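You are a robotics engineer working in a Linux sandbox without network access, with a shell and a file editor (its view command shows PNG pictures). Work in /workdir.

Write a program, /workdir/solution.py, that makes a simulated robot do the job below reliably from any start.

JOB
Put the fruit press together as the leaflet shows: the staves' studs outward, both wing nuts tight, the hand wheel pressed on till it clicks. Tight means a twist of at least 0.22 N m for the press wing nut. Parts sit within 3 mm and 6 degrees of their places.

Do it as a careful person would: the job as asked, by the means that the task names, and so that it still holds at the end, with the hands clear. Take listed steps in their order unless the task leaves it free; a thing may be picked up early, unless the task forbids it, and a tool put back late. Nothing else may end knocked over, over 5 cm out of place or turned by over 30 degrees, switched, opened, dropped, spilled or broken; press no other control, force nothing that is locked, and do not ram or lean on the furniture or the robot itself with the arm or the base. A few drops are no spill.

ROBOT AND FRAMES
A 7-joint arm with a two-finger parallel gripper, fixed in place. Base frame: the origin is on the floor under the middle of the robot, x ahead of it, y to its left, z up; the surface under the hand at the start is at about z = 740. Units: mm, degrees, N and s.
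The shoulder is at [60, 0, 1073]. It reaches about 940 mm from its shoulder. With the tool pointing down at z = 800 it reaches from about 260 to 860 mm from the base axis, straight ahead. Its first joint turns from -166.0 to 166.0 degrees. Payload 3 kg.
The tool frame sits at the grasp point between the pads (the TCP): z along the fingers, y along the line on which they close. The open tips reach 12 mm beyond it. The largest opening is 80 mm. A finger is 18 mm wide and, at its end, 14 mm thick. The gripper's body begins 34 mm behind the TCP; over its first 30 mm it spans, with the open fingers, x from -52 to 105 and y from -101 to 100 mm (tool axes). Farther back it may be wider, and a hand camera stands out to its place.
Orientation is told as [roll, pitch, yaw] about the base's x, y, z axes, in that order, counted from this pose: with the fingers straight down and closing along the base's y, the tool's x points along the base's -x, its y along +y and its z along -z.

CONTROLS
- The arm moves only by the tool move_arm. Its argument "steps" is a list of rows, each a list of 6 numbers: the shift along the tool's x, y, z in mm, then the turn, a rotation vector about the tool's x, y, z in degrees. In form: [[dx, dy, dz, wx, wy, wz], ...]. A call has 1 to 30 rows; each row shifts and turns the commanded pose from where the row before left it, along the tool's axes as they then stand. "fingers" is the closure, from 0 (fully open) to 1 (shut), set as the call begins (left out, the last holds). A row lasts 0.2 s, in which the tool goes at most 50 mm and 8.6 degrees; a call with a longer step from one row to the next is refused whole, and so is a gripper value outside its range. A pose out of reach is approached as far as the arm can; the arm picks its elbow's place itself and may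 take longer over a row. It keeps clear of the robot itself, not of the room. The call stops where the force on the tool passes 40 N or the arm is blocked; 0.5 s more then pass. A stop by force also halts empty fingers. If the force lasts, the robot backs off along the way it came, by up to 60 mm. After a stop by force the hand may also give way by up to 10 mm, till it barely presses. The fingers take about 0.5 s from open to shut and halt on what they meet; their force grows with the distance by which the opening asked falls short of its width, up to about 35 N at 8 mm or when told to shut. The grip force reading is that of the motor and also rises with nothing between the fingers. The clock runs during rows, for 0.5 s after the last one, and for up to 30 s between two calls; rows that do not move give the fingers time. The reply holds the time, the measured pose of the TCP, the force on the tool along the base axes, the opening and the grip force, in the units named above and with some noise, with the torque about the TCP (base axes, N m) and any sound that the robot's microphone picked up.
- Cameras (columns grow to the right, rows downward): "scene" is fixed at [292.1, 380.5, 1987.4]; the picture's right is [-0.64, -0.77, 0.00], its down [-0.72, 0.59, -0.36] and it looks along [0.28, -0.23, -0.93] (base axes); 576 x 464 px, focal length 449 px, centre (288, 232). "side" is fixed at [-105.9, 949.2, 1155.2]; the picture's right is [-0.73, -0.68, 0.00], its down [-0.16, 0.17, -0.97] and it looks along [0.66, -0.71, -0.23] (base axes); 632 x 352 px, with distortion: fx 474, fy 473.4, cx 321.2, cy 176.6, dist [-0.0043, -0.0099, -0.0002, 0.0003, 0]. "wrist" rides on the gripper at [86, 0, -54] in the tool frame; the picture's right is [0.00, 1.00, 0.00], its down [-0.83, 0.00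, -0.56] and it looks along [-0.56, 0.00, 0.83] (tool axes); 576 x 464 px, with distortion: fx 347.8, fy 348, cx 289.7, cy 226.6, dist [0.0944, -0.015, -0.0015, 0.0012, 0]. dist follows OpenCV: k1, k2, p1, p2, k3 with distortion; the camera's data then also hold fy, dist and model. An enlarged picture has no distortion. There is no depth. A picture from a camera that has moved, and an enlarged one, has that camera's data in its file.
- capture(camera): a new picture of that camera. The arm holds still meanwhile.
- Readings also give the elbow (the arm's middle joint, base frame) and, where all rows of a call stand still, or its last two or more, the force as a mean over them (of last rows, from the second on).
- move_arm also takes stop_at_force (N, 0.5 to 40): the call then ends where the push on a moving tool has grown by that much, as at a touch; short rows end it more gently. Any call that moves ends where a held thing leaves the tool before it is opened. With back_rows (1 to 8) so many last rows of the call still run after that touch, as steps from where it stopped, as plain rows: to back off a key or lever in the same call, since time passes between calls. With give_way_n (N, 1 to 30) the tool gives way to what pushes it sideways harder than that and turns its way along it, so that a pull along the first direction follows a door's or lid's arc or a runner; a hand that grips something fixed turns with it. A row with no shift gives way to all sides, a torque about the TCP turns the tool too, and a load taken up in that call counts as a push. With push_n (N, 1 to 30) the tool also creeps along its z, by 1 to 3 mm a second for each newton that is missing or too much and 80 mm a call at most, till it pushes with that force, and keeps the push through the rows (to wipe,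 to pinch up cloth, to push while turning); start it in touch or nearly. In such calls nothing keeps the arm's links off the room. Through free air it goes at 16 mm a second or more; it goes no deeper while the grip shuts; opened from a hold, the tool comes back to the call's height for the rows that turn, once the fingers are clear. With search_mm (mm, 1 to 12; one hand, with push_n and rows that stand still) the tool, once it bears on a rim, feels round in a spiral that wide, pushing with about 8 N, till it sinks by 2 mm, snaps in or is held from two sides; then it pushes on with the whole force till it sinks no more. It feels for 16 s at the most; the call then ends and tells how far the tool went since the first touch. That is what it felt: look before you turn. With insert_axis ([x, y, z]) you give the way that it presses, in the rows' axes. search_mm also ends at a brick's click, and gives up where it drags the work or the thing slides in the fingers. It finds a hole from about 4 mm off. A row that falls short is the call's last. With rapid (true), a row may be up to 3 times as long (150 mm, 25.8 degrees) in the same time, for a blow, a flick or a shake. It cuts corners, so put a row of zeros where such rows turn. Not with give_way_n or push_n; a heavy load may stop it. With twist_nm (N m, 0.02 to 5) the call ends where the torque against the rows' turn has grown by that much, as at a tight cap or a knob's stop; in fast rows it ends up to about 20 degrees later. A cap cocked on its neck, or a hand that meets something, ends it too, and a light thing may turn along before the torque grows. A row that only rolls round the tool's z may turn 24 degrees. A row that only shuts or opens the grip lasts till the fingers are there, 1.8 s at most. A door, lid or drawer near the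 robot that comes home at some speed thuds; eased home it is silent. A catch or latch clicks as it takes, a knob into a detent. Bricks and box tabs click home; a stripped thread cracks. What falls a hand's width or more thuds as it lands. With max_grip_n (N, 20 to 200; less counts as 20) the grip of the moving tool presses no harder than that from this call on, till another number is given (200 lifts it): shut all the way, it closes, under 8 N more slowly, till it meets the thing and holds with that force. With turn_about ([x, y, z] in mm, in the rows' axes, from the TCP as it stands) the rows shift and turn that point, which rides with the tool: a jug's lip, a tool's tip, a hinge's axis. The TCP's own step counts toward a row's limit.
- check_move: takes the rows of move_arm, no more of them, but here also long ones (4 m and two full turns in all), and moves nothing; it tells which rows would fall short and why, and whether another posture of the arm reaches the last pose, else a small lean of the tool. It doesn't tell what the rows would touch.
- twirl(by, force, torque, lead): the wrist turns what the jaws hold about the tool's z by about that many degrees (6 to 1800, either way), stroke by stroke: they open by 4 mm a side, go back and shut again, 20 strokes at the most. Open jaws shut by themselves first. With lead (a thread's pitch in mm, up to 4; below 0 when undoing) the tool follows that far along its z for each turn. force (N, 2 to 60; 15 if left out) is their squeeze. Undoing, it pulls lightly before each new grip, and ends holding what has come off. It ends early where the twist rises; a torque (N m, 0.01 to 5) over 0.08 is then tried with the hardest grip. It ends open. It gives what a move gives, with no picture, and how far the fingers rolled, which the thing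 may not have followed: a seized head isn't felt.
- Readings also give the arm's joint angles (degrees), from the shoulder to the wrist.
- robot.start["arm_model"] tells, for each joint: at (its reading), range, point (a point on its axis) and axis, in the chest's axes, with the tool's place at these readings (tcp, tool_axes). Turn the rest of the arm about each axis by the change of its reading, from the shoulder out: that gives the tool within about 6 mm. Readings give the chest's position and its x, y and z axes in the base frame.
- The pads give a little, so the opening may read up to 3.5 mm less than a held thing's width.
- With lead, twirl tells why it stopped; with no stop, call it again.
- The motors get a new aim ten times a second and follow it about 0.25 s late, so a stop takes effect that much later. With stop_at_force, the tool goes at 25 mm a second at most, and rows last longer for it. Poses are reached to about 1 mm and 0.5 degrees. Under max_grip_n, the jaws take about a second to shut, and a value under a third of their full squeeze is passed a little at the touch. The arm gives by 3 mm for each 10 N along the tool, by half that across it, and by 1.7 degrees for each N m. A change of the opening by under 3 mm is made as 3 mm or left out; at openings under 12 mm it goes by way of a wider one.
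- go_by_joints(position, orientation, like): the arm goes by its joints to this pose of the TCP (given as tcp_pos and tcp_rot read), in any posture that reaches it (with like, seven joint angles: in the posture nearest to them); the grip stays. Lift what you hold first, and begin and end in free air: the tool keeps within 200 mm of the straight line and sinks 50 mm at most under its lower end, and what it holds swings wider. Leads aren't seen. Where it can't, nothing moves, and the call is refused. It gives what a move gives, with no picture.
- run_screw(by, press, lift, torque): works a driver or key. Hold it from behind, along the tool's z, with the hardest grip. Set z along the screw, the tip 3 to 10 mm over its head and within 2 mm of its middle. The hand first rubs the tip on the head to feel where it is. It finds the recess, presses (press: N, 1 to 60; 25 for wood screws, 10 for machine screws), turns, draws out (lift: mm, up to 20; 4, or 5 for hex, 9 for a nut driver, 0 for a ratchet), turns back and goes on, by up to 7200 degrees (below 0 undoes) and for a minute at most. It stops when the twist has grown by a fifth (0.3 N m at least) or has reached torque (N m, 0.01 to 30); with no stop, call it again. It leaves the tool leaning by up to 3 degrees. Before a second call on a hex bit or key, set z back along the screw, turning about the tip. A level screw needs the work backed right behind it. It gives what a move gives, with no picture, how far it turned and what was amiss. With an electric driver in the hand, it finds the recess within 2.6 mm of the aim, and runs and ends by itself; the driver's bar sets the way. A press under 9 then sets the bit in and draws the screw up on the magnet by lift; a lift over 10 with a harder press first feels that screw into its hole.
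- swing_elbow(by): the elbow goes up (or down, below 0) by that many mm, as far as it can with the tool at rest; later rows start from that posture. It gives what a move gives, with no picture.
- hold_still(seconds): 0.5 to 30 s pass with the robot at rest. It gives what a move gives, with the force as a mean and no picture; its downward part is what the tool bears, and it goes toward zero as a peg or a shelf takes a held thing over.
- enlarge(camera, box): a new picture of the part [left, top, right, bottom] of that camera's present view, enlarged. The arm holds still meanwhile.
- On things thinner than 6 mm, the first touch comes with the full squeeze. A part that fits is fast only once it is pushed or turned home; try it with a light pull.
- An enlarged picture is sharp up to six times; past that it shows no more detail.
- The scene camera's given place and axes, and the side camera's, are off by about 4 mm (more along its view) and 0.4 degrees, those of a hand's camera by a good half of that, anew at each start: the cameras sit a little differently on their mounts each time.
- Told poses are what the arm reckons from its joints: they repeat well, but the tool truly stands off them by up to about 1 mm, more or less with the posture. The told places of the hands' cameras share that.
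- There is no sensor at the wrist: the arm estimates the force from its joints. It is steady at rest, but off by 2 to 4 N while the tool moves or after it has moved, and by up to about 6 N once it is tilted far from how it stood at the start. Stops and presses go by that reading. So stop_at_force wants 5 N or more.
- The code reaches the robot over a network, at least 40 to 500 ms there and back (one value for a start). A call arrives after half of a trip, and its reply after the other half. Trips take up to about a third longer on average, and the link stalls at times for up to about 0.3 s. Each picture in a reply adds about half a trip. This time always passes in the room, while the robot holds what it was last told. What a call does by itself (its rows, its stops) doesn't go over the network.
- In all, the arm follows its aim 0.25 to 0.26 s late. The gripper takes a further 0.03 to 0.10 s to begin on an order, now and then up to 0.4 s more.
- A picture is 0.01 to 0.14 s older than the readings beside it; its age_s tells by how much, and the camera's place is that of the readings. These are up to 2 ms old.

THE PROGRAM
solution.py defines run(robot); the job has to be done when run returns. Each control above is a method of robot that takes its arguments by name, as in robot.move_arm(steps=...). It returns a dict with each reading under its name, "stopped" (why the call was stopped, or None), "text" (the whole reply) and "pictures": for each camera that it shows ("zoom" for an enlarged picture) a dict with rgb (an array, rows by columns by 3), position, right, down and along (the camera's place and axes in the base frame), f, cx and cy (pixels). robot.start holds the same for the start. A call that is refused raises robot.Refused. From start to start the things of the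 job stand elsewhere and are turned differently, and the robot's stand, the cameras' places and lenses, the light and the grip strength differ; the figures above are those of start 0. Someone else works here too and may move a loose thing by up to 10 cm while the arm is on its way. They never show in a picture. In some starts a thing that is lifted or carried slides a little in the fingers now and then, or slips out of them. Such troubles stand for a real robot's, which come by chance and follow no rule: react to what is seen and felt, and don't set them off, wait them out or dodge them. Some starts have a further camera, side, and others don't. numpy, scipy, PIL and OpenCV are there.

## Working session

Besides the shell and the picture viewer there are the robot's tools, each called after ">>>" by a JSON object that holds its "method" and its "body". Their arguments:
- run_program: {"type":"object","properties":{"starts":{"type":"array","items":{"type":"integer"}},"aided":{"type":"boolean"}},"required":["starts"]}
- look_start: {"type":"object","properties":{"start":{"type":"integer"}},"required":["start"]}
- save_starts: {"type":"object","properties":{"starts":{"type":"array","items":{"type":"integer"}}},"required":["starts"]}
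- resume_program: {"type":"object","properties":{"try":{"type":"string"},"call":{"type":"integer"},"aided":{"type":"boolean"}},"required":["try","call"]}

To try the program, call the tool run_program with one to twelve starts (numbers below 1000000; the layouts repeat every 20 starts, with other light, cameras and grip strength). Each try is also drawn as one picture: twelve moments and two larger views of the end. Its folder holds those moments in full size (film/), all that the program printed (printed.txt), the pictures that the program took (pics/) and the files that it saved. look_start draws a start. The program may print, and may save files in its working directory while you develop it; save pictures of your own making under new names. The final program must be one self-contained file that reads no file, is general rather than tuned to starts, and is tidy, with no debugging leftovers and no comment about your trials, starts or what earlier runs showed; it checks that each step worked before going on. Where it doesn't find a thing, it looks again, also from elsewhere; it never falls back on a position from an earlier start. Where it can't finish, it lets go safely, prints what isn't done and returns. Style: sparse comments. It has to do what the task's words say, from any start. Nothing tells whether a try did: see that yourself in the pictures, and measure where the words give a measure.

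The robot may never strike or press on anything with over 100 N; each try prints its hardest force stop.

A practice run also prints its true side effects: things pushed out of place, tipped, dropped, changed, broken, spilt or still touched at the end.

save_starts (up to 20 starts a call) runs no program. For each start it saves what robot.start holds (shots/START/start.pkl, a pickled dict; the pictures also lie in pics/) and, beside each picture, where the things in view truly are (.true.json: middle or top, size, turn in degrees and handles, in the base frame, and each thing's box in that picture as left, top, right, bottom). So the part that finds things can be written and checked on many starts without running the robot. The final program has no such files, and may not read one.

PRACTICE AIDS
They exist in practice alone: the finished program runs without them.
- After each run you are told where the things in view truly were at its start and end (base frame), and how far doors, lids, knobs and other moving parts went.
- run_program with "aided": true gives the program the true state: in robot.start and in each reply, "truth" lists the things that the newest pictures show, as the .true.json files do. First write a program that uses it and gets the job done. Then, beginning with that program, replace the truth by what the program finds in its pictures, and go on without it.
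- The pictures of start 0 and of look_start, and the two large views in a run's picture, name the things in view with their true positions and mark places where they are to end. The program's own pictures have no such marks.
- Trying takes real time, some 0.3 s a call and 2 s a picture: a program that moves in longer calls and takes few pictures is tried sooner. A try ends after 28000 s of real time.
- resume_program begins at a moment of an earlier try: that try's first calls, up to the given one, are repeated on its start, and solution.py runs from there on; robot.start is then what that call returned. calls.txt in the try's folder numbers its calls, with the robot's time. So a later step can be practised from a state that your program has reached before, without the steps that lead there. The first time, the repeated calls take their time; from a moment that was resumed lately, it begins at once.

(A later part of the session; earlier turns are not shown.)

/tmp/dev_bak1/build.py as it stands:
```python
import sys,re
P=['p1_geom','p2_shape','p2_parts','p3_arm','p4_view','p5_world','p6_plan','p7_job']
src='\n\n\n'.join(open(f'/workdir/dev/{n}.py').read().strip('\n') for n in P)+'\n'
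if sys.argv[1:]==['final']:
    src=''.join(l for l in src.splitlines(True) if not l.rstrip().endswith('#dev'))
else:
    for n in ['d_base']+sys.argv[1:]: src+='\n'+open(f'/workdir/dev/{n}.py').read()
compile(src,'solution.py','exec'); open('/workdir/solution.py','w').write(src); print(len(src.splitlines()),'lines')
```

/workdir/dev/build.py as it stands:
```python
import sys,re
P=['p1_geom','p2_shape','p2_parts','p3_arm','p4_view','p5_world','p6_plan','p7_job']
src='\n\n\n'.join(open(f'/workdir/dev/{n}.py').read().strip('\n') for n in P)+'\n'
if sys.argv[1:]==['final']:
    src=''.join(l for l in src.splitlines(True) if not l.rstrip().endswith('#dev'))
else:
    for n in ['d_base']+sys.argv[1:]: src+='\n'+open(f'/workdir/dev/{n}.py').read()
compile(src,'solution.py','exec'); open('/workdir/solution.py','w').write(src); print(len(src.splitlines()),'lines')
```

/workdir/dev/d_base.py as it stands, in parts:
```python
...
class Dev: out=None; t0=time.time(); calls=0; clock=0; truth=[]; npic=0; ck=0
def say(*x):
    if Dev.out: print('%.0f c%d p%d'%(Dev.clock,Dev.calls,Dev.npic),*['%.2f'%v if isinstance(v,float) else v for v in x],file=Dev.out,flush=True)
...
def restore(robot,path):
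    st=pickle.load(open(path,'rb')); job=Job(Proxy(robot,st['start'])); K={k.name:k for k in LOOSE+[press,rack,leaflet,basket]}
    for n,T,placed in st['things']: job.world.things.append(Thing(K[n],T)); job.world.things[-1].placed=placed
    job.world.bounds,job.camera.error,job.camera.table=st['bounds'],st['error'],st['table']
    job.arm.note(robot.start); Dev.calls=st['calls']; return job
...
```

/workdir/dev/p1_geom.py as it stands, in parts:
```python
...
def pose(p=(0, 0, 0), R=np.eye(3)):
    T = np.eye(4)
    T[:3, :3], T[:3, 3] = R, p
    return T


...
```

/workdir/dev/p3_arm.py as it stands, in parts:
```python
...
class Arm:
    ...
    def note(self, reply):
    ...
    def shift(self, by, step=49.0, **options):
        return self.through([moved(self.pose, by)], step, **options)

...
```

>>> {"method": "run_program", "body": {"starts": [0,1,3,4,6,7], "aided": true}}

```text
start 0: the program ran to its end; ended at 322 s after 174 calls; force stops 3, the hardest at 40 N; side effects: none; picture: runs/022_start0/film.png
truly, at the start (base frame, mm): stave ring middle [495.0, -81.0, 751.0], turned 162.0 degrees; basket stave middle [549.0, 504.0, 750.0], turned 173.0 degrees; basket stave middle [685.0, 609.0, 746.0], turned -154.0 degrees; basket stave middle [585.0, 426.0, 770.0], turned 102.0 degrees; basket stave middle [527.0, 342.0, 749.0], turned -59.0 degrees; basket stave middle [679.0, 274.0, 798.0], turned 30.0 degrees; basket stave middle [824.0, 187.0, 750.0], turned -58.0 degrees; basket stave middle [504.0, 122.0, 746.0], turned 173.0 degrees; basket stave middle [428.0, 316.0, 746.0], turned -25.0 degrees; basket hoop middle [774.0, -138.0, 749.0], turned 165.0 degrees; press yoke middle [812.0, 383.0, 789.0], turned -91.0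 degrees; post sleeve middle [715.0, 435.0, 810.0], turned -90.0 degrees; post sleeve middle [715.0, 335.0, 810.0], turned -90.0 degrees; press wing nut middle [572.0, -377.0, 749.0], turned 149.0 degrees; press wing nut middle [537.0, -300.0, 749.0], turned 32.0 degrees; hand wheel middle [805.0, -337.0, 755.0], turned 32.0 degrees
truly, at the end (base frame, mm): stave ring middle [690.0, 100.0, 791.0], turned -135.0 degrees; basket stave middle [549.0, 504.0, 750.0], turned 173.0 degrees; basket stave middle [685.0, 609.0, 746.0], turned -154.0 degrees; basket stave middle [585.0, 426.0, 770.0], turned 102.0 degrees; basket stave middle [527.0, 342.0, 749.0], turned -59.0 degrees; basket stave middle [745.0, 123.0, 834.0], turned 112.0 degrees; basket stave middle [824.0, 187.0, 750.0], turned -58.0 degrees; basket stave middle [504.0, 122.0, 746.0], turned 173.0 degrees; basket stave middle [527.0, -156.0, 746.0], turned 137.0 degrees; basket hoop middle [774.0, -138.0, 749.0], turned 165.0 degrees; press yoke middle [812.0, 383.0, 789.0], turned -91.0 degrees; post sleeve middle [715.0, 435.0, 810.0], turned -90.0 degrees; post sleeve middle [715.0, 335.0, 810.0], turned -90.0 degrees; press wing nut middle [572.0, -377.0, 749.0], turned 149.0 degrees; press wing nut middle [537.0, -300.0, 749.0], turned 32.0 degrees; hand wheel middle [805.0, -337.0, 755.0], turned 32.0 degrees
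Trying again: a part slipped.
Trying again: a part slipped.
Trying again: a part slipped.
Trying again: a part slipped.
Trying again: the arm didn't get there.
Trying again: the arm didn't get there.
Trying again: the arm didn't get there.
Trying again: the arm didn't get there.
Trying again: the arm didn't get there.
Trying again: the arm didn't get there.
Trying again: the arm didn't get there.
Trying again: the arm didn't get there.
Stopped because the stave doesn't stay in its place. Not done: stave 2, stave 3, stave 4, stave 5, stave 6, stave 7, stave 8, hoop, sleeve 1, sleeve 2, yoke, wing nut 1, wing nut 2, hand wheel.

start 1: the program ran to its end; ended at 1127 s after 735 calls; force stops 0; side effects: none; picture: runs/022_start1/film.png
truly, at the start (base frame, mm): stave ring middle [625.0, -227.0, 751.0], turned -90.0 degrees; basket stave middle [606.0, 326.0, 798.0], turned -83.0 degrees; basket stave middle [688.0, 166.0, 755.0], turned 138.0 degrees; basket stave middle [744.0, 395.0, 750.0], turned 73.0 degrees; basket stave middle [407.0, 138.0, 746.0], turned 7.0 degrees; basket stave middle [414.0, 319.0, 746.0], turned -135.0 degrees; basket stave middle [566.0, 472.0, 746.0], turned 49.0 degrees; basket stave middle [586.0, 437.0, 759.0], turned 113.0 degrees; basket stave middle [807.0, 70.0, 746.0], turned -2.0 degrees; basket hoop middle [800.0, -248.0, 749.0], turned 2.0 degrees; press yoke middle [825.0, 270.0, 789.0], turned -90.0 degrees; post sleeve middle [715.0, 335.0, 810.0], turned -90.0 degrees; post sleeve middle [715.0, 235.0, 810.0], turned -90.0 degrees; press wing nut middle [393.0, -150.0, 749.0], turned -168.0 degrees; press wing nut middle [483.0, -408.0, 749.0], turned -115.0 degrees; hand wheel middle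 [685.0, -434.0, 755.0], turned 9.0 degrees
truly, at the end (base frame, mm): stave ring middle [690.0, 0.0, 791.0], turned -90.0 degrees; basket stave middle [747.0, 24.0, 834.0], turned 113.0 degrees; basket stave middle [637.0, -23.0, 834.0], turned -67.0 degrees; basket stave middle [668.0, -55.0, 834.0], turned -22.0 degrees; basket stave middle [709.0, 52.0, 835.0], turned -22.0 degrees; basket stave middle [748.0, -23.0, 834.0], turned 68.0 degrees; basket stave middle [670.0, 50.0, 834.0], turned -157.0 degrees; basket stave middle [715.0, -57.0, 834.0], turned 23.0 degrees; basket stave middle [642.0, 20.0, 834.0], turned 68.0 degrees; basket hoop middle [695.0, -1.0, 871.0], turned 91.0 degrees; press yoke middle [730.0, -2.0, 908.0], turned -93.0 degrees; post sleeve middle [690.0, 112.0, 855.0], turned -114.0 degrees; post sleeve middle [689.0, -112.0, 855.0], turned -101.0 degrees; press wing nut middle [393.0, -150.0, 749.0], turned -168.0 degrees; press wing nut middle [483.0, -408.0, 749.0], turned -115.0 degrees; hand wheel middle [685.0, -434.0, 755.0], turned 9.0 degrees
Trying again: a part slipped.
Trying again: the stave doesn't go in.
Trying again: a part slipped.
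Trying again: a part slipped.
Trying again: the yoke doesn't go in.
Stopped because there is no place for the yoke. Not done: yoke, wing nut 1, wing nut 2, hand wheel.

start 3: the program ran to its end; ended at 71 s after 49 calls; force stops 0; side effects: none; picture: runs/022_start3/film.png
truly, at the start (base frame, mm): stave ring middle [518.0, -154.0, 751.0], turned -159.0 degrees; basket stave middle [633.0, 531.0, 748.0], turned 106.0 degrees; basket stave middle [506.0, 236.0, 746.0], turned 51.0 degrees; basket stave middle [497.0, 113.0, 746.0], turned 0.0 degrees; basket stave middle [388.0, 236.0, 746.0], turned 65.0 degrees; basket stave middle [366.0, 434.0, 746.0], turned 19.0 degrees; basket stave middle [732.0, 268.0, 754.0], turned 32.0 degrees; basket stave middle [824.0, 155.0, 746.0], turned 26.0 degrees; basket stave middle [523.0, 479.0, 747.0], turned 5.0 degrees; basket hoop middle [779.0, -180.0, 749.0], turned -24.0 degrees; press yoke middle [825.0, 370.0, 789.0], turned -90.0 degrees; post sleeve middle [715.0, 435.0, 810.0], turned -90.0 degrees; post sleeve middle [715.0, 335.0, 810.0], turned -90.0 degrees; press wing nut middle [643.0, -354.0, 749.0], turned -83.0 degrees; press wing nut middle [510.0, -310.0, 749.0], turned 61.0 degrees; hand wheel middle [796.0, -406.0, 755.0], turned 60.0 degrees
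truly, at the end (base frame, mm): stave ring middle [518.0, -154.0, 751.0], turned -159.0 degrees; basket stave middle [633.0, 531.0, 748.0], turned 106.0 degrees; basket stave middle [506.0, 236.0, 746.0], turned 51.0 degrees; basket stave middle [497.0, 113.0, 746.0], turned 0.0 degrees; basket stave middle [388.0, 236.0, 746.0], turned 65.0 degrees; basket stave middle [366.0, 434.0, 746.0], turned 19.0 degrees; basket stave middle [732.0, 268.0, 754.0], turned 32.0 degrees; basket stave middle [824.0, 155.0, 746.0], turned 26.0 degrees; basket stave middle [523.0, 479.0, 747.0], turned 5.0 degrees; basket hoop middle [779.0, -180.0, 749.0], turned -24.0 degrees; press yoke middle [825.0, 370.0, 789.0], turned -90.0 degrees; post sleeve middle [715.0, 435.0, 810.0], turned -90.0 degrees; post sleeve middle [715.0, 335.0, 810.0], turned -90.0 degrees; press wing nut middle [643.0, -354.0, 749.0], turned -83.0 degrees; press wing nut middle [510.0, -310.0, 749.0], turned 61.0 degrees; hand wheel middle [796.0, -406.0, 755.0], turned 60.0 degrees
Stopped because the press wasn't found. Not done: stave ring, stave 1, stave 2, stave 3, stave 4, stave 5, stave 6, stave 7, stave 8, hoop, sleeve 1, sleeve 2, yoke, wing nut 1, wing nut 2, hand wheel.

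start 4: the program ran to its end; ended at 1264 s after 644 calls; force stops 0; side effects: none; picture: runs/022_start4/film.png
truly, at the start (base frame, mm): stave ring middle [507.0, -191.0, 751.0], turned -62.0 degrees; basket stave middle [722.0, 502.0, 752.0], turned -62.0 degrees; basket stave middle [561.0, 226.0, 750.0], turned 104.0 degrees; basket stave middle [645.0, 538.0, 747.0], turned -45.0 degrees; basket stave middle [806.0, 152.0, 751.0], turned 38.0 degrees; basket stave middle [621.0, 363.0, 798.0], turned 73.0 degrees; basket stave middle [541.0, 154.0, 746.0], turned 139.0 degrees; basket stave middle [487.0, 389.0, 746.0], turned -16.0 degrees; basket stave middle [857.0, 215.0, 746.0], turned 179.0 degrees; basket hoop middle [790.0, -161.0, 749.0], turned 0.0 degrees; press yoke middle [818.0, 424.0, 789.0], turned 89.0 degrees; post sleeve middle [715.0, 435.0, 810.0], turned -90.0 degrees; post sleeve middle [715.0, 335.0, 810.0], turned -90.0 degrees; press wing nut middle [661.0, -239.0, 749.0], turned 53.0 degrees; press wing nut middle [545.0, -42.0, 749.0], turned 51.0 degrees; hand wheel middle [732.0, -395.0, 755.0], turned 75.0 degrees
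truly, at the end (base frame, mm): stave ring middle [690.0, 100.0, 791.0], turned 0.0 degrees; basket stave middle [668.0, 45.0, 834.0], turned -22.0 degrees; basket stave middle [746.0, 77.0, 834.0], turned 68.0 degrees; basket stave middle [712.0, 50.0, 834.0], turned -157.0 degrees; basket stave middle [806.0, 10.0, 751.0], turned 22.0 degrees; basket stave middle [745.0, 124.0, 834.0], turned 113.0 degrees; basket stave middle [713.0, 156.0, 834.0], turned 158.0 degrees; basket stave middle [669.0, 151.0, 834.0], turned 24.0 degrees; basket stave middle [857.0, 215.0, 746.0], turned 179.0 degrees; basket hoop middle [790.0, -161.0, 749.0], turned 0.0 degrees; press yoke middle [795.0, 373.0, 789.0], turned 91.0 degrees; post sleeve middle [715.0, 435.0, 810.0], turned -90.0 degrees; post sleeve middle [715.0, 335.0, 810.0], turned -90.0 degrees; press wing nut middle [661.0, -239.0, 749.0], turned 53.0 degrees; press wing nut middle [543.0, -44.0, 749.0], turned 50.0 degrees; hand wheel middle [732.0, -395.0, 755.0], turned 75.0 degrees
Trying again: a part slipped.
Stopped because no stave could be taken. Not done: stave 7, stave 8, hoop, sleeve 1, sleeve 2, yoke, wing nut 1, wing nut 2, hand wheel.

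start 6: the program ran to its end; ended at 364 s after 251 calls; force stops 1, the hardest at 40 N; side effects: none; picture: runs/022_start6/film.png
truly, at the start (base frame, mm): stave ring middle [439.0, 84.0, 751.0], turned -142.0 degrees; basket stave middle [545.0, 486.0, 752.0], turned -21.0 degrees; basket stave middle [611.0, 302.0, 798.0], turned -65.0 degrees; basket stave middle [821.0, 176.0, 746.0], turned -168.0 degrees; basket stave middle [487.0, 275.0, 746.0], turned -109.0 degrees; basket stave middle [711.0, 479.0, 754.0], turned 135.0 degrees; basket stave middle [887.0, 114.0, 746.0], turned -14.0 degrees; basket stave middle [810.0, 101.0, 751.0], turned -138.0 degrees; basket stave middle [731.0, 283.0, 750.0], turned 129.0 degrees; basket hoop middle [726.0, -136.0, 749.0], turned -83.0 degrees; press yoke middle [825.0, 370.0, 789.0], turned -90.0 degrees; post sleeve middle [715.0, 435.0, 810.0], turned -90.0 degrees; post sleeve middle [715.0, 335.0, 810.0], turned -90.0 degrees; press wing nut middle [442.0, -178.0, 749.0], turned 2.0 degrees; press wing nut middle [573.0, -141.0, 749.0], turned -88.0 degrees; hand wheel middle [722.0, -317.0, 755.0], turned 124.0 degrees
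truly, at the end (base frame, mm): stave ring middle [690.0, 100.0, 791.0], turned -90.0 degrees; basket stave middle [545.0, 486.0, 752.0], turned -21.0 degrees; basket stave middle [461.0, 86.0, 790.0], turned -90.0 degrees; basket stave middle [821.0, 176.0, 746.0], turned -168.0 degrees; basket stave middle [487.0, 275.0, 746.0], turned -109.0 degrees; basket stave middle [711.0, 479.0, 754.0], turned 135.0 degrees; basket stave middle [887.0, 114.0, 746.0], turned -14.0 degrees; basket stave middle [810.0, 101.0, 751.0], turned -138.0 degrees; basket stave middle [731.0, 283.0, 750.0], turned 129.0 degrees; basket hoop middle [726.0, -136.0, 749.0], turned -83.0 degrees; press yoke middle [825.0, 370.0, 789.0], turned -90.0 degrees; post sleeve middle [715.0, 435.0, 810.0], turned -90.0 degrees; post sleeve middle [715.0, 335.0, 810.0], turned -90.0 degrees; press wing nut middle [442.0, -178.0, 749.0], turned 2.0 degrees; press wing nut middle [573.0, -141.0, 749.0], turned -88.0 degrees; hand wheel middle [722.0, -317.0, 755.0], turned 124.0 degrees
Stopped because no stave could be taken. Not done: stave 1, stave 2, stave 3, stave 4, stave 5, stave 6, stave 7, stave 8, hoop, sleeve 1, sleeve 2, yoke, wing nut 1, wing nut 2, hand wheel.

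start 7: the program ran to its end; ended at 872 s after 548 calls; force stops 34, the hardest at 57 N; side effects: none; picture: runs/022_start7/film.png
truly, at the start (base frame, mm): stave ring middle [429.0, 23.0, 751.0], turned 143.0 degrees; basket stave middle [585.0, 545.0, 746.0], turned -94.0 degrees; basket stave middle [472.0, 289.0, 746.0], turned 5.0 degrees; basket stave middle [662.0, 315.0, 776.0], turned -84.0 degrees; basket stave middle [644.0, 250.0, 754.0], turned 99.0 degrees; basket stave middle [509.0, 422.0, 747.0], turned 76.0 degrees; basket stave middle [559.0, 310.0, 798.0], turned -150.0 degrees; basket stave middle [570.0, 236.0, 753.0], turned 26.0 degrees; basket stave middle [869.0, 57.0, 746.0], turned 40.0 degrees; basket hoop middle [742.0, -200.0, 749.0], turned -174.0 degrees; press yoke middle [812.0, 363.0, 789.0], turned -88.0 degrees; post sleeve middle [715.0, 435.0, 810.0], turned -90.0 degrees; post sleeve middle [716.0, 335.0, 810.0], turned -90.0 degrees; press wing nut middle [535.0, -155.0, 749.0], turned 39.0 degrees; press wing nut middle [424.0, -273.0, 749.0], turned -109.0 degrees; hand wheel middle [799.0, -415.0, 755.0], turned 17.0 degrees
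truly, at the end (base frame, mm): stave ring middle [690.0, 100.0, 791.0], turned -180.0 degrees; basket stave middle [713.0, 155.0, 834.0], turned 157.0 degrees; basket stave middle [746.0, 77.0, 834.0], turned 68.0 degrees; basket stave middle [668.0, 44.0, 834.0], turned -22.0 degrees; basket stave middle [635.0, 76.0, 834.0], turned -68.0 degrees; basket stave middle [713.0, 44.0, 834.0], turned 23.0 degrees; basket stave middle [741.0, 121.0, 834.0], turned -66.0 degrees; basket stave middle [668.0, 155.0, 834.0], turned -158.0 degrees; basket stave middle [635.0, 122.0, 834.0], turned -112.0 degrees; basket hoop middle [691.0, 99.0, 871.0], turned -90.0 degrees; press yoke middle [691.0, 99.0, 939.0], turned -90.0 degrees; post sleeve middle [690.0, 212.0, 855.0], turned -142.0 degrees; post sleeve middle [690.0, -12.0, 854.0], turned -113.0 degrees; press wing nut middle [690.0, -12.0, 945.0], turned -155.0 degrees; press wing nut middle [424.0, -273.0, 749.0], turned -109.0 degrees; hand wheel middle [799.0, -415.0, 755.0], turned 17.0 degrees
Stopped because a wing nut doesn't get tight. Not done: wing nut 1, wing nut 2, hand wheel.
```

```bash
cd /workdir; grep -v "home\|CHECKP\|orient" runs/022_start0/log.txt | cut -c1-230 | sed -n '3,90p'
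```

```text
60 c22 p11 STEP stave ring
65 c24 p12 refit ring 0.62 [ 0.1 -0.2  0.3] 0.07
65 c24 p12    truth ring err [-0.8 -1.1  0.1] tilt 0.1/0 yaw 44.8
65 c24 p12 MOVE ring [494.2 -82.1 751.1] cost 2.0 w 16.85 G [-21.9  52.8  24.5] [ 0.  0. -1.] z [-0. -0. -1.] -> [689.7  99.4 780. ] [0. 0. 1.]
69 c27 p13 refit ring 0.66 [-0.1  0.8 -0.1] 0.06
69 c27 p13    truth ring err [-0.9 -0.7  0.1] tilt 0.1/0 yaw 44.8
73 c29 p13 down [0.2 0.2 0.7] [-2.4  1.6 -1. ] False
75 c30 p13 gripped 16.30 16.85 35.30 [-2.6  1.4  0.4]
76 c31 p13    TEXT move_arm stopped in row 4: the held thing left the tool; the commanded pose is now the measured one
76 c31 p13 BLOCKED a part slipped
76 c31 p13 SLIP ring [451.1 -44.4 790.2]
76 c31 p13 LOST ring [494.2 -81.9 760. ]
82 c37 p16 refit ring 0.64 [-0.2  0.3 -0.7] 0.06
82 c37 p16    truth ring err [-0.7 -1.3  0. ] tilt 0.0/0 yaw 44.7
82 c37 p16 MOVE ring [494.3 -82.3 751. ] cost 2.0 w 16.85 G [-21.9  52.8  24.5] [ 0.  0. -1.] z [-0. -0. -1.] -> [689.7  99.4 780. ] [0. 0. 1.]
86 c40 p17 refit ring 0.66 [ 0.4  1.  -0.2] 0.09
86 c40 p17    truth ring err [-0.5 -0.8  0.2] tilt 0.1/0 yaw 44.8
90 c42 p17 down [-0.5  0.4 -0.1] [-1.4  3.2 -0.8] False
92 c43 p17 gripped 16.30 16.85 34.40 [-1.5  3.5 -1.1]
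96 c45 p17    TEXT move_arm heard: thud / stopped in row 8: the held thing left the tool; the commanded pose is now the measured one
96 c45 p17 BLOCKED a part slipped
96 c45 p17 SLIP ring [ 462.5  -35.7 1002.8]
96 c45 p17 LOST ring [506.5 -72.1 760. ]
102 c51 p20 refit ring 0.65 [-0.4  0.5 -0.7] 0.07
102 c51 p20    truth ring err [-1.4 -1.3  0.1] tilt 0.1/0 yaw 45.5
102 c51 p20 MOVE ring [487.6 -82.3 751.1] cost 2.3 w 16.85 G [ 21.9 -52.8  24.5] [ 0.  0. -1.] z [-0.  0. -1.] -> [689.7  99.4 780. ] [0. 0. 1.]
107 c54 p21 refit ring 0.62 [ 1.5  0.3 -0.1] 0.03
107 c54 p21    truth ring err [-0.6 -1.1  0.1] tilt 0.1/0 yaw 45.5
111 c56 p21 down [-0.1 -0.5  0.1] [-3.2 -0.1 -1.2] False
112 c57 p21 gripped 16.30 16.85 35.40 [-2.2 -0.1 -1.3]
115 c59 p21    TEXT move_arm stopped in row 4: the held thing left the tool; the commanded pose is now the measured one
115 c59 p21 BLOCKED a part slipped
115 c59 p21 SLIP ring [ 530.6 -119.9  915.7]
115 c59 p21 LOST ring [488.  -81.7 760. ]
124 c65 p24 refit ring 0.64 [-0.3 -0.1 -0.7] 0.08
124 c65 p24    truth ring err [-0.7 -2.   0.1] tilt 0.1/0 yaw 45.1
124 c65 p24 MOVE ring [ 525.3 -116.   751.1] cost 2.0 w 16.85 G [ 21.9 -52.8  24.5] [ 0.  0. -1.] z [ 0. -0. -1.] -> [689.7  99.4 780. ] [0. 0. 1.]
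127 c66 p24 go 7 1 True 34.38 [-28.    3.1  25.7  -1.  -24.6   2.6  17.3] None
130 c69 p25 refit ring 0.65 [ 0.8  0.8 -0.2] 0.03
130 c69 p25    truth ring err [-0.3 -1.6  0.1] tilt 0.1/0 yaw 45.1
134 c71 p25 down [-0.3  0.3 -0.6] [-3.7  1.5 -1.7] False
135 c72 p25 gripped 16.30 16.85 34.90 [-4.3  2.1  2.2]
138 c74 p25    TEXT move_arm stopped in row 5: the held thing left the tool; the commanded pose is now the measured one
138 c74 p25 BLOCKED a part slipped
138 c74 p25 SLIP ring [ 568.8 -153.2  932.5]
138 c74 p25 LOST ring [ 525.6 -115.7  760. ]
144 c80 p28 refit ring 0.64 [ 0.1 -0.3 -0.4] 0.05
144 c80 p28    truth ring err [-0.7 -2.3  0.1] tilt 0.0/0 yaw 45.3
144 c80 p28 MOVE ring [ 577.3 -159.3  751.1] cost 1.8 w 16.85 G [ 21.9 -52.8  24.5] [ 0.  0. -1.] z [-0. -0. -1.] -> [689.7  99.4 780. ] [0. 0. 1.]
148 c83 p29 refit ring 0.64 [ 0.7  1.  -0.2] 0.02
148 c83 p29    truth ring err [-0.3 -1.8  0.1] tilt 0.1/0 yaw 45.3
152 c85 p29 down [0.  0.6 0.9] [-2.9  1.1 -0.3] False
153 c86 p29 gripped 16.30 16.85 35.30 [-3.   2.7  0.7]
161 c90 p30 in hand ring 0.67 [-0.8 -0.8  0.7] [ 0.2 -0.1 -0.2]
161 c90 p30    truth ring err [-0.2 -0.6 -0.1] tilt 0.2/0 yaw 45.4
161 c90 p30 target press 0.72 [-0.3  0.9  0.2] [ 0.  -0.   0.1]
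166 c94 p30 lower 1.21 [ 2.3  1.4 -3. ] False
166 c94 p30 IN ring [0.5 0.7 0.4]
168 c97 p31 seated ring 0.75 [-0.4  0.4 -0.1] 0.08
168 c97 p31    truth ring err [ 0.7 -0.6  0. ] tilt 0.1/0 yaw 45.0
168 c97 p31 STEP stave 1
174 c100 p32 refit stave 0.47 [-0.   1.1  0.5] 2.00
174 c100 p32    truth stave err [-0.1 -1.3  2.1] tilt 0.1/0 yaw 0.0
174 c100 p32 MOVE stave [678.9 272.7 800.1] cost 4.1 w 9 G [ 2.4  0.  93.9] [ 0.3  0.  -0.9] z [-0.3 -0.2 -0.9] -> [742.5 121.3 783.9] [0. 0. 1.]
179 c103 p33 refit stave 0.77 [-0.6 -0.1 -0.6] 0.13
179 c103 p33    truth stave err [-0.5 -1.4  2. ] tilt 0.1/0 yaw 0.1
183 c105 p33 down [0.3 0.2 1.1] [-2.9  0.6 -0.2] False
184 c106 p33 gripped 8.40 9 34.60 [-2.9  0.5 -0.1]
192 c110 p34 in hand stave 0.78 [-0.6 -0.5  0.5] [ 0.1  0.  -1.3]
192 c110 p34    truth stave err [-0.8 -1.6  1.4] tilt 0.5/0 yaw 1.5
192 c110 p34 target ring 0.76 [-0.2 -0.3  0.1] [-0.   0.   0.1]
197 c113 p34 lower 2.16 [-2.7  1.4  3.8] False
197 c113 p34 IN stave [-0.  -0.8  1.3]
200 c116 p35 seated stave 0.71 [ 0.2 -0.6  1.1] 0.70
200 c116 p35    truth stave err [-0.3 -0.9 -0.1] tilt 0.1/0 yaw 0.5
200 c116 p35 STEP stave 2
206 c119 p36 refit stave 0.51 [ 0.5 -0.2 -0.6] 1.40
206 c119 p36    truth stave err [ 0.3 -1.7  0. ] tilt 87.8/86 yaw 0.2
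206 c119 p36 MOVE stave [428.3 314.3 746. ] cost 10.0 w 36 G [ 0.  -9.1 89.9] [ 0.   0.6 -0.8] z [ 0.3  0.7 -0.7] -> [ 525.3 -180.8  740. ] [0. 0. 1.]
213 c120 p36 go 29 1 True 27.77 [-38.8   5.3  35.7  -2.2   3.   -8.1 -13.5] None
216 c123 p37 refit stave 0.82 [-1.1  1.5 -0. ] 2.50
216 c123 p37    truth stave err [-0.1 -0.7  0.5] tilt 85.2/86 yaw 0.0
220 c125 p37 down [-0.4  0.5  0.9] [-0.9  2.1 -2.2] False
222 c126 p37 gripped 35.30 36 34.80 [-0.9  2.2 -2.1]
231 c130 p38 in hand stave 0.58 [ 1.3 -0.2  1.4] [-0.  -2.5  0.5]
231 c130 p38    truth stave err [0.9 0.9 0.1] tilt 2.8/1 yaw -0.2
234 c132 p38 lower 1.25 [-1.5  2.5 -2.1] True
236 c134 p38 MOVE stave [ 527.3 -179.4  790. ] cost 3.2 w 9 G [ 2.4  0.  93.9] [ 0.3  0.  -0.9] z [ 0.2 -0.2 -0.9] -> [742.5  77.5 783.9] [0. 0. 1.]
```

```bash
cd /workdir; grep -v "home\|CHECKP\|orient" runs/022_start0/log.txt | cut -c1-230 | sed -n '91,125p'; for s in 1 4; do echo == $s; grep -B5 -A1 "slipped" runs/022_start$s/log.txt | grep "MOVE\|gripped\|TEXT\|SLIP\|in hand" | cut -c1-200; done; grep -n "ring" runs/010_start0/log.txt | head -12 | cut -c1-200; grep -n "def grip" -A4 runs/010_start0/solution.py
```

```text
243 c137 p39 refit stave 0.15 [0.7 2.6 0.2] 2.27
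243 c137 p39 LOST stave [ 527.3 -179.4  790. ]
251 c143 p42 refit stave 0.71 [ 0.2  0.2 -1.7] 3.87
251 c143 p42    truth stave err [-0.3 -0.6  1.3] tilt 84.2/86 yaw 0.2
251 c143 p42 DRAG stave [ 558.7 -145.6  747.3] -0.60 [-32.9 -12.    0. ] [-0.1 -0.  -1. ] True
263 c146 p43 refit stave 0.80 [-0.4  0.3 -1.6] 1.23
263 c146 p43    truth stave err [-0.8 -0.9  0.4] tilt 85.3/86 yaw 0.2
267 c148 p43 down [-0.5 -0.4 -0.1] [-2.3  0.3 -2. ] False
269 c149 p43 gripped 35.00 36 35.20 [-2.2  0.2 -2.1]
276 c154 p44 refit stave 0.80 [-0.1 -0.3 -0.8] 0.37
276 c154 p44    truth stave err [-1.2 -1.7  1. ] tilt 84.6/86 yaw -0.5
276 c154 p44 MOVE stave [ 525.8 -157.7  747. ] cost 6.4 w 36 G [ 0.  -9.5 64.5] [ 0.   0.8 -0.6] z [-0.4 -0.4 -0.8] -> [ 534.  -156.1  740. ] [0. 0. 1.]
280 c157 p45 refit stave 0.82 [ 0.1  0.1 -1.4] 1.68
280 c157 p45    truth stave err [-1.  -1.5 -0.4] tilt 86.2/86 yaw -0.5
280 c157 p45 replan
280 c157 p45    truth stave err [-1.  -1.5 -0.4] tilt 86.2/86 yaw -0.5
280 c157 p45 MOVE stave [ 526.  -157.5  745.6] cost 7.5 w 36 G [ 0.  -9.1 89.9] [ 0.   0.6 -0.8] z [-0.5 -0.5 -0.7] -> [ 534.  -156.1  740. ] [0. 0. 1.]
286 c159 p45    TEXT move_arm the wrist leant on something, up to 40 N / hardest press of base, trunk or arm so far: 39 N / stops so far: 1 / stopped in row 3: the arm was blocked (hand on something outside); the commanded pose is
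286 c159 p45 BLOCKED the arm didn't get there
286 c159 p45    truth stave err [-1.  -1.5 -0.4] tilt 86.2/86 yaw -0.5
286 c159 p45 MOVE stave [ 526.  -157.5  745.6] cost 7.5 w 36 G [ 0.  -9.1 89.9] [ 0.   0.6 -0.8] z [-0.5 -0.5 -0.7] -> [ 534.  -156.1  740. ] [0. 0. 1.]
289 c160 p45    TEXT move_arm hardest press of base, trunk or arm so far: 39 N / stops so far: 1
291 c161 p45    TEXT move_arm the wrist leant on something, up to 59 N / hardest press of base, trunk or arm so far: 57 N / stops so far: 2 / stopped in row 3: the arm was blocked (hand on something outside); the commanded pose is
291 c161 p45 BLOCKED the arm didn't get there
291 c161 p45    truth stave err [-1.  -1.5 -0.4] tilt 86.2/86 yaw -0.5
291 c161 p45 MOVE stave [ 526.  -157.5  745.6] cost 7.5 w 36 G [ 0.  -9.1 89.9] [ 0.   0.6 -0.8] z [-0.5 -0.5 -0.7] -> [ 534.  -156.1  740. ] [0. 0. 1.]
294 c162 p45    TEXT move_arm hardest press of base, trunk or arm so far: 57 N / stops so far: 2
297 c163 p45    TEXT move_arm the wrist leant on something, up to 41 N / hardest press of base, trunk or arm so far: 57 N / stops so far: 3 / stopped in row 3: the arm was blocked (hand on something outside); the commanded pose is
297 c163 p45 BLOCKED the arm didn't get there
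297 c163 p45    truth stave err [-1.  -1.5 -0.4] tilt 86.2/86 yaw -0.5
297 c163 p45 MOVE stave [ 526.  -157.5  745.6] cost 7.5 w 36 G [ 0.  -9.1 89.9] [ 0.   0.6 -0.8] z [-0.5 -0.5 -0.7] -> [ 534.  -156.1  740. ] [0. 0. 1.]
300 c164 p45    TEXT move_arm hardest press of base, trunk or arm so far: 57 N / stops so far: 3
301 c165 p45    TEXT move_arm the wrist leant on something, up to 33 N / hardest press of base, trunk or arm so far: 57 N / stops so far: 4, the hardest at 40 N / stopped in row 3: the force on the tool passed its limit at 40 N (t
301 c165 p45 BLOCKED the arm didn't get there
301 c165 p45    truth stave err [-1.  -1.5 -0.4] tilt 86.2/86 yaw -0.5
== 1
665 c405 p85 gripped 34.30 36 48.00 [ 0.4  2.  -0.4]
669 c407 p85    TEXT move_arm heard: thud / stopped in row 9: the held thing left the tool; the commanded pose is now the measured one
669 c407 p85 SLIP stave [ 509.7 -204.7  869.8]
889 c569 p118 gripped 8.20 9 47.50 [-1.5  0.4  0.5]
893 c571 p118    TEXT move_arm heard: thud / stopped in row 11: the held thing left the tool; the commanded pose is now the measured one
893 c571 p118 SLIP stave [ 555.1 -218.1 1078.8]
1068 c683 p142 gripped 8.80 9 47.90 [ 0.6 -0.9  0.9]
1071 c685 p142    TEXT move_arm heard: thud / stopped in row 5: the held thing left the tool; the commanded pose is now the measured one
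1071 c685 p142 SLIP yoke [ 805.7  320.3 1008.3]
== 4
198 c97 p28 gripped 34.80 36 38.50 [0.2 0.8 0.3]
199 c98 p28    TEXT move_arm stopped in row 3: the held thing left the tool; the commanded pose is now the measured one
199 c98 p28 SLIP stave [513.6 122.7 763.3]
1:68|23|c16 p8 survey 0.70 8.76 [('press', 0.54), ('leaflet', 0.3), ('basket', 0.15), ('rack', 0.54), ('sleeve', 0.66), ('sleeve', 0.63), ('yoke', 0.66), ('ring', 0.57), ('hoop', 0.6), ('hand wheel', 
16:127|60|c22 p11 ring [494.  -82.  751.1]
32:135|64|c24 p12 refit ring 0.62 [ 0.2 -0.2  0.3] 0.11
33:135|64|c24 p12    truth ring err [-0.8 -1.2  0.1] tilt 0.1/0 yaw 44.8
34:136|64|c24 p12 MOVE ring [494.2 -82.2 751.1] cost 2.0 w 16.85 G [ 18.4 -54.3  25.9] [-0.2 -0.1 -1. ] z [-0.1 -0.1 -1. ] -> [689.7  99.3 778.4] [0. 0. 1.]
38:144|68|c27 p13 refit ring 0.68 [ 0.1  0.2 -0.2] 0.01
39:144|68|c27 p13    truth ring err [-0.8 -1.2  0.1] tilt 0.1/0 yaw 44.8
49:180|82|c34 p14 in hand ring 0.67 [-0.7 -0.8  0.9] [0.3 0.  0. ]
50:180|82|c34 p14    truth ring err [-0.8 -1.2 -1.5] tilt 0.4/0 yaw 44.9
58:198|90|c38 p14 PLACED ring [-0.5 -0.6  0.6]
84:264|116|c51 p17 target ring 0.74 [-0.2 -0.1  1.4] [-0.   0.  -0.1]
92:287|122|c55 p18 target ring 0.74 [-0.5 -0.1  1.4] [-0.  0.  0.]
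399:    def grip(self, opening, **options):
400-        self.follow([self.aim] * 3, opening, **options)
401-        return self.opening
402-
403-
```

View /workdir/runs/022_start0/film.png

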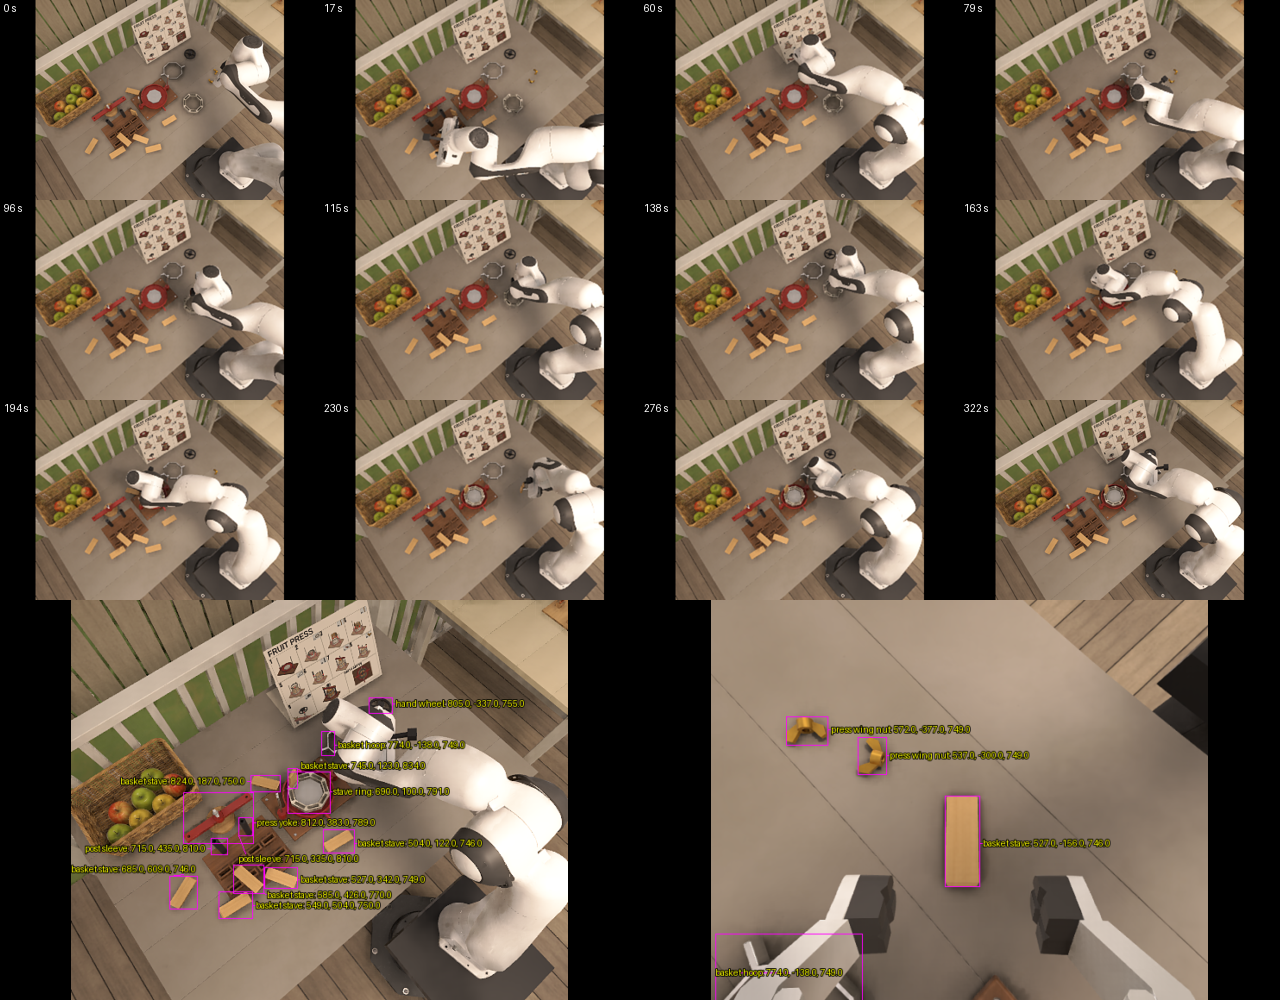

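```bash
cd /workdir; cat > dev/d_c.py <<'EOF'
def main(robot):
    job=restore(robot,'/workdir/runs/010_start0/ck22.pkl'); arm=job.arm; robot=job.robot
    def P(n):
        arm.note(robot.hold_still(seconds=2.0)); robot.capture(camera='wrist'); t=[t for t in Dev.truth if t['name'].endswith('ring')][0]
        say(n,arm.pose[:3,3],'F',arm.force,arm.reply['wrist_torque'],arm.opening,arm.reply['gripper_force'],t['centre'],t['tilt'])
    P('start')
    for d in (2,3,5,10,20,40):
        arm.shift(Z*d,2); P('up')
    for k in range(3):
        arm.shift(Z*140,35); P('fast up'); arm.shift(Z*-140,35); P('fast down')
EOF
python3 dev/build.py d_c
```

```text
1673 lines
```

>>> {"method": "resume_program", "body": {"try": "022_start0", "call": 30, "aided": true}}

```text
start 0: the program ran to its end; ended at 139 s after 38 calls; force stops 0; side effects: none; picture: runs/023_start0/film.png
truly, at the start (base frame, mm): stave ring middle [495.0, -81.0, 751.0], turned 162.0 degrees; basket stave middle [549.0, 504.0, 750.0], turned 173.0 degrees; basket stave middle [685.0, 609.0, 746.0], turned -154.0 degrees; basket stave middle [585.0, 426.0, 770.0], turned 102.0 degrees; basket stave middle [527.0, 342.0, 749.0], turned -59.0 degrees; basket stave middle [679.0, 274.0, 798.0], turned 30.0 degrees; basket stave middle [824.0, 187.0, 750.0], turned -58.0 degrees; basket stave middle [504.0, 122.0, 746.0], turned 173.0 degrees; basket stave middle [428.0, 316.0, 746.0], turned -25.0 degrees; basket hoop middle [774.0, -138.0, 749.0], turned 165.0 degrees; press yoke middle [812.0, 383.0, 789.0], turned -91.0 degrees; post sleeve middle [715.0, 435.0, 810.0], turned -90.0 degrees; post sleeve middle [715.0, 335.0, 810.0], turned -90.0 degrees; press wing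 nut middle [572.0, -377.0, 749.0], turned 149.0 degrees; press wing nut middle [537.0, -300.0, 749.0], turned 32.0 degrees; hand wheel middle [805.0, -337.0, 755.0], turned 32.0 degrees
truly, at the end (base frame, mm): stave ring middle [499.0, -84.0, 751.0], turned 163.0 degrees; basket stave middle [549.0, 504.0, 750.0], turned 173.0 degrees; basket stave middle [685.0, 609.0, 746.0], turned -154.0 degrees; basket stave middle [585.0, 426.0, 770.0], turned 102.0 degrees; basket stave middle [527.0, 342.0, 749.0], turned -59.0 degrees; basket stave middle [679.0, 274.0, 798.0], turned 30.0 degrees; basket stave middle [824.0, 187.0, 750.0], turned -58.0 degrees; basket stave middle [504.0, 122.0, 746.0], turned 173.0 degrees; basket stave middle [428.0, 316.0, 746.0], turned -25.0 degrees; basket hoop middle [774.0, -138.0, 749.0], turned 165.0 degrees; press yoke middle [812.0, 383.0, 789.0], turned -91.0 degrees; post sleeve middle [715.0, 435.0, 810.0], turned -90.0 degrees; post sleeve middle [715.0, 335.0, 810.0], turned -90.0 degrees; press wing nut middle [572.0, -377.0, 749.0], turned 149.0 degrees; press wing nut middle [537.0, -300.0, 749.0], turned 32.0 degrees; hand wheel middle [805.0, -337.0, 755.0], turned 32.0 degrees
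```

```bash
cd /workdir; cut -c1-200 runs/023_start0/log.txt
```

```text
78 c24 p1 start [451.1 -44.1 765.3] F [-2.9  1.7 -0.9] [-0.31, -0.32, 0.02] 16.30 35.60 [495.0, -81.0, 751.0] 0
82 c27 p2 up [451.1 -44.3 766.8] F [-1.5  3.4 -3.3] [-0.27, -0.08, 0.07] 16.30 35.10 [495.0, -81.0, 753.0] 0
87 c30 p3 up [451.  -44.1 769.6] F [-3.2  3.7 -1.7] [-0.45, -0.27, 0.05] 15.80 34.50 [495.0, -81.0, 751.0] 0
91 c33 p4 up [451.4 -44.4 774.9] F [-1.8  1.5 -3.2] [-0.07, -0.09, 0.06] 15.80 35.50 [495.0, -81.0, 756.0] 0
96 c36 p5 up [451.3 -44.5 784.8] F [-2.3  0.7 -3.6] [-0.04, -0.16, 0.08] 15.80 34.70 [495.0, -81.0, 766.0] 0
102 c39 p6 up [451.1 -44.3 805.1] F [-3.3  0.9 -2.4] [0.0, -0.27, -0.04] 15.80 35.50 [495.0, -81.0, 786.0] 0
110 c42 p7 up [452.  -43.8 844.9] F [-3.4  0.8 -2.6] [0.11, -0.33, 0.1] 15.80 35.00 [496.0, -81.0, 826.0] 0
112 c43 p7    TEXT move_arm heard: thud / stopped in row 4: the held thing left the tool; the commanded pose is now the measured one
115 c45 p8 fast up [451.5 -43.7 984.8] F [-1.7  0.7 -2. ] [-0.16, -0.17, -0.05] 0.00 25.60 [499.0, -84.0, 751.0] 0
119 c48 p9 fast down [451.7 -43.7 845.3] F [-1.9  1.3 -2.4] [-0.04, -0.04, 0.09] 0.00 25.40 [499.0, -84.0, 751.0] 0
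124 c51 p10 fast up [451.5 -43.4 985. ] F [-3.9  1.9 -2. ] [-0.13, -0.36, -0.15] 0.00 25.60 [499.0, -84.0, 751.0] 0
129 c54 p11 fast down [451.7 -43.4 845. ] F [-1.8  2.2 -3.4] [-0.27, -0.18, 0.2] 0.00 25.70 [499.0, -84.0, 751.0] 0
134 c57 p12 fast up [452.1 -43.6 984.9] F [-3.7  2.8 -2.7] [-0.26, -0.34, 0.03] 0.00 25.40 [499.0, -84.0, 751.0] 0
138 c60 p13 fast down [452.1 -43.  845.6] F [-2.7  0.8 -1. ] [0.0, -0.25, 0.03] 0.00 25.30 [499.0, -84.0, 751.0] 0
138 c60 p13 END 138.65
```

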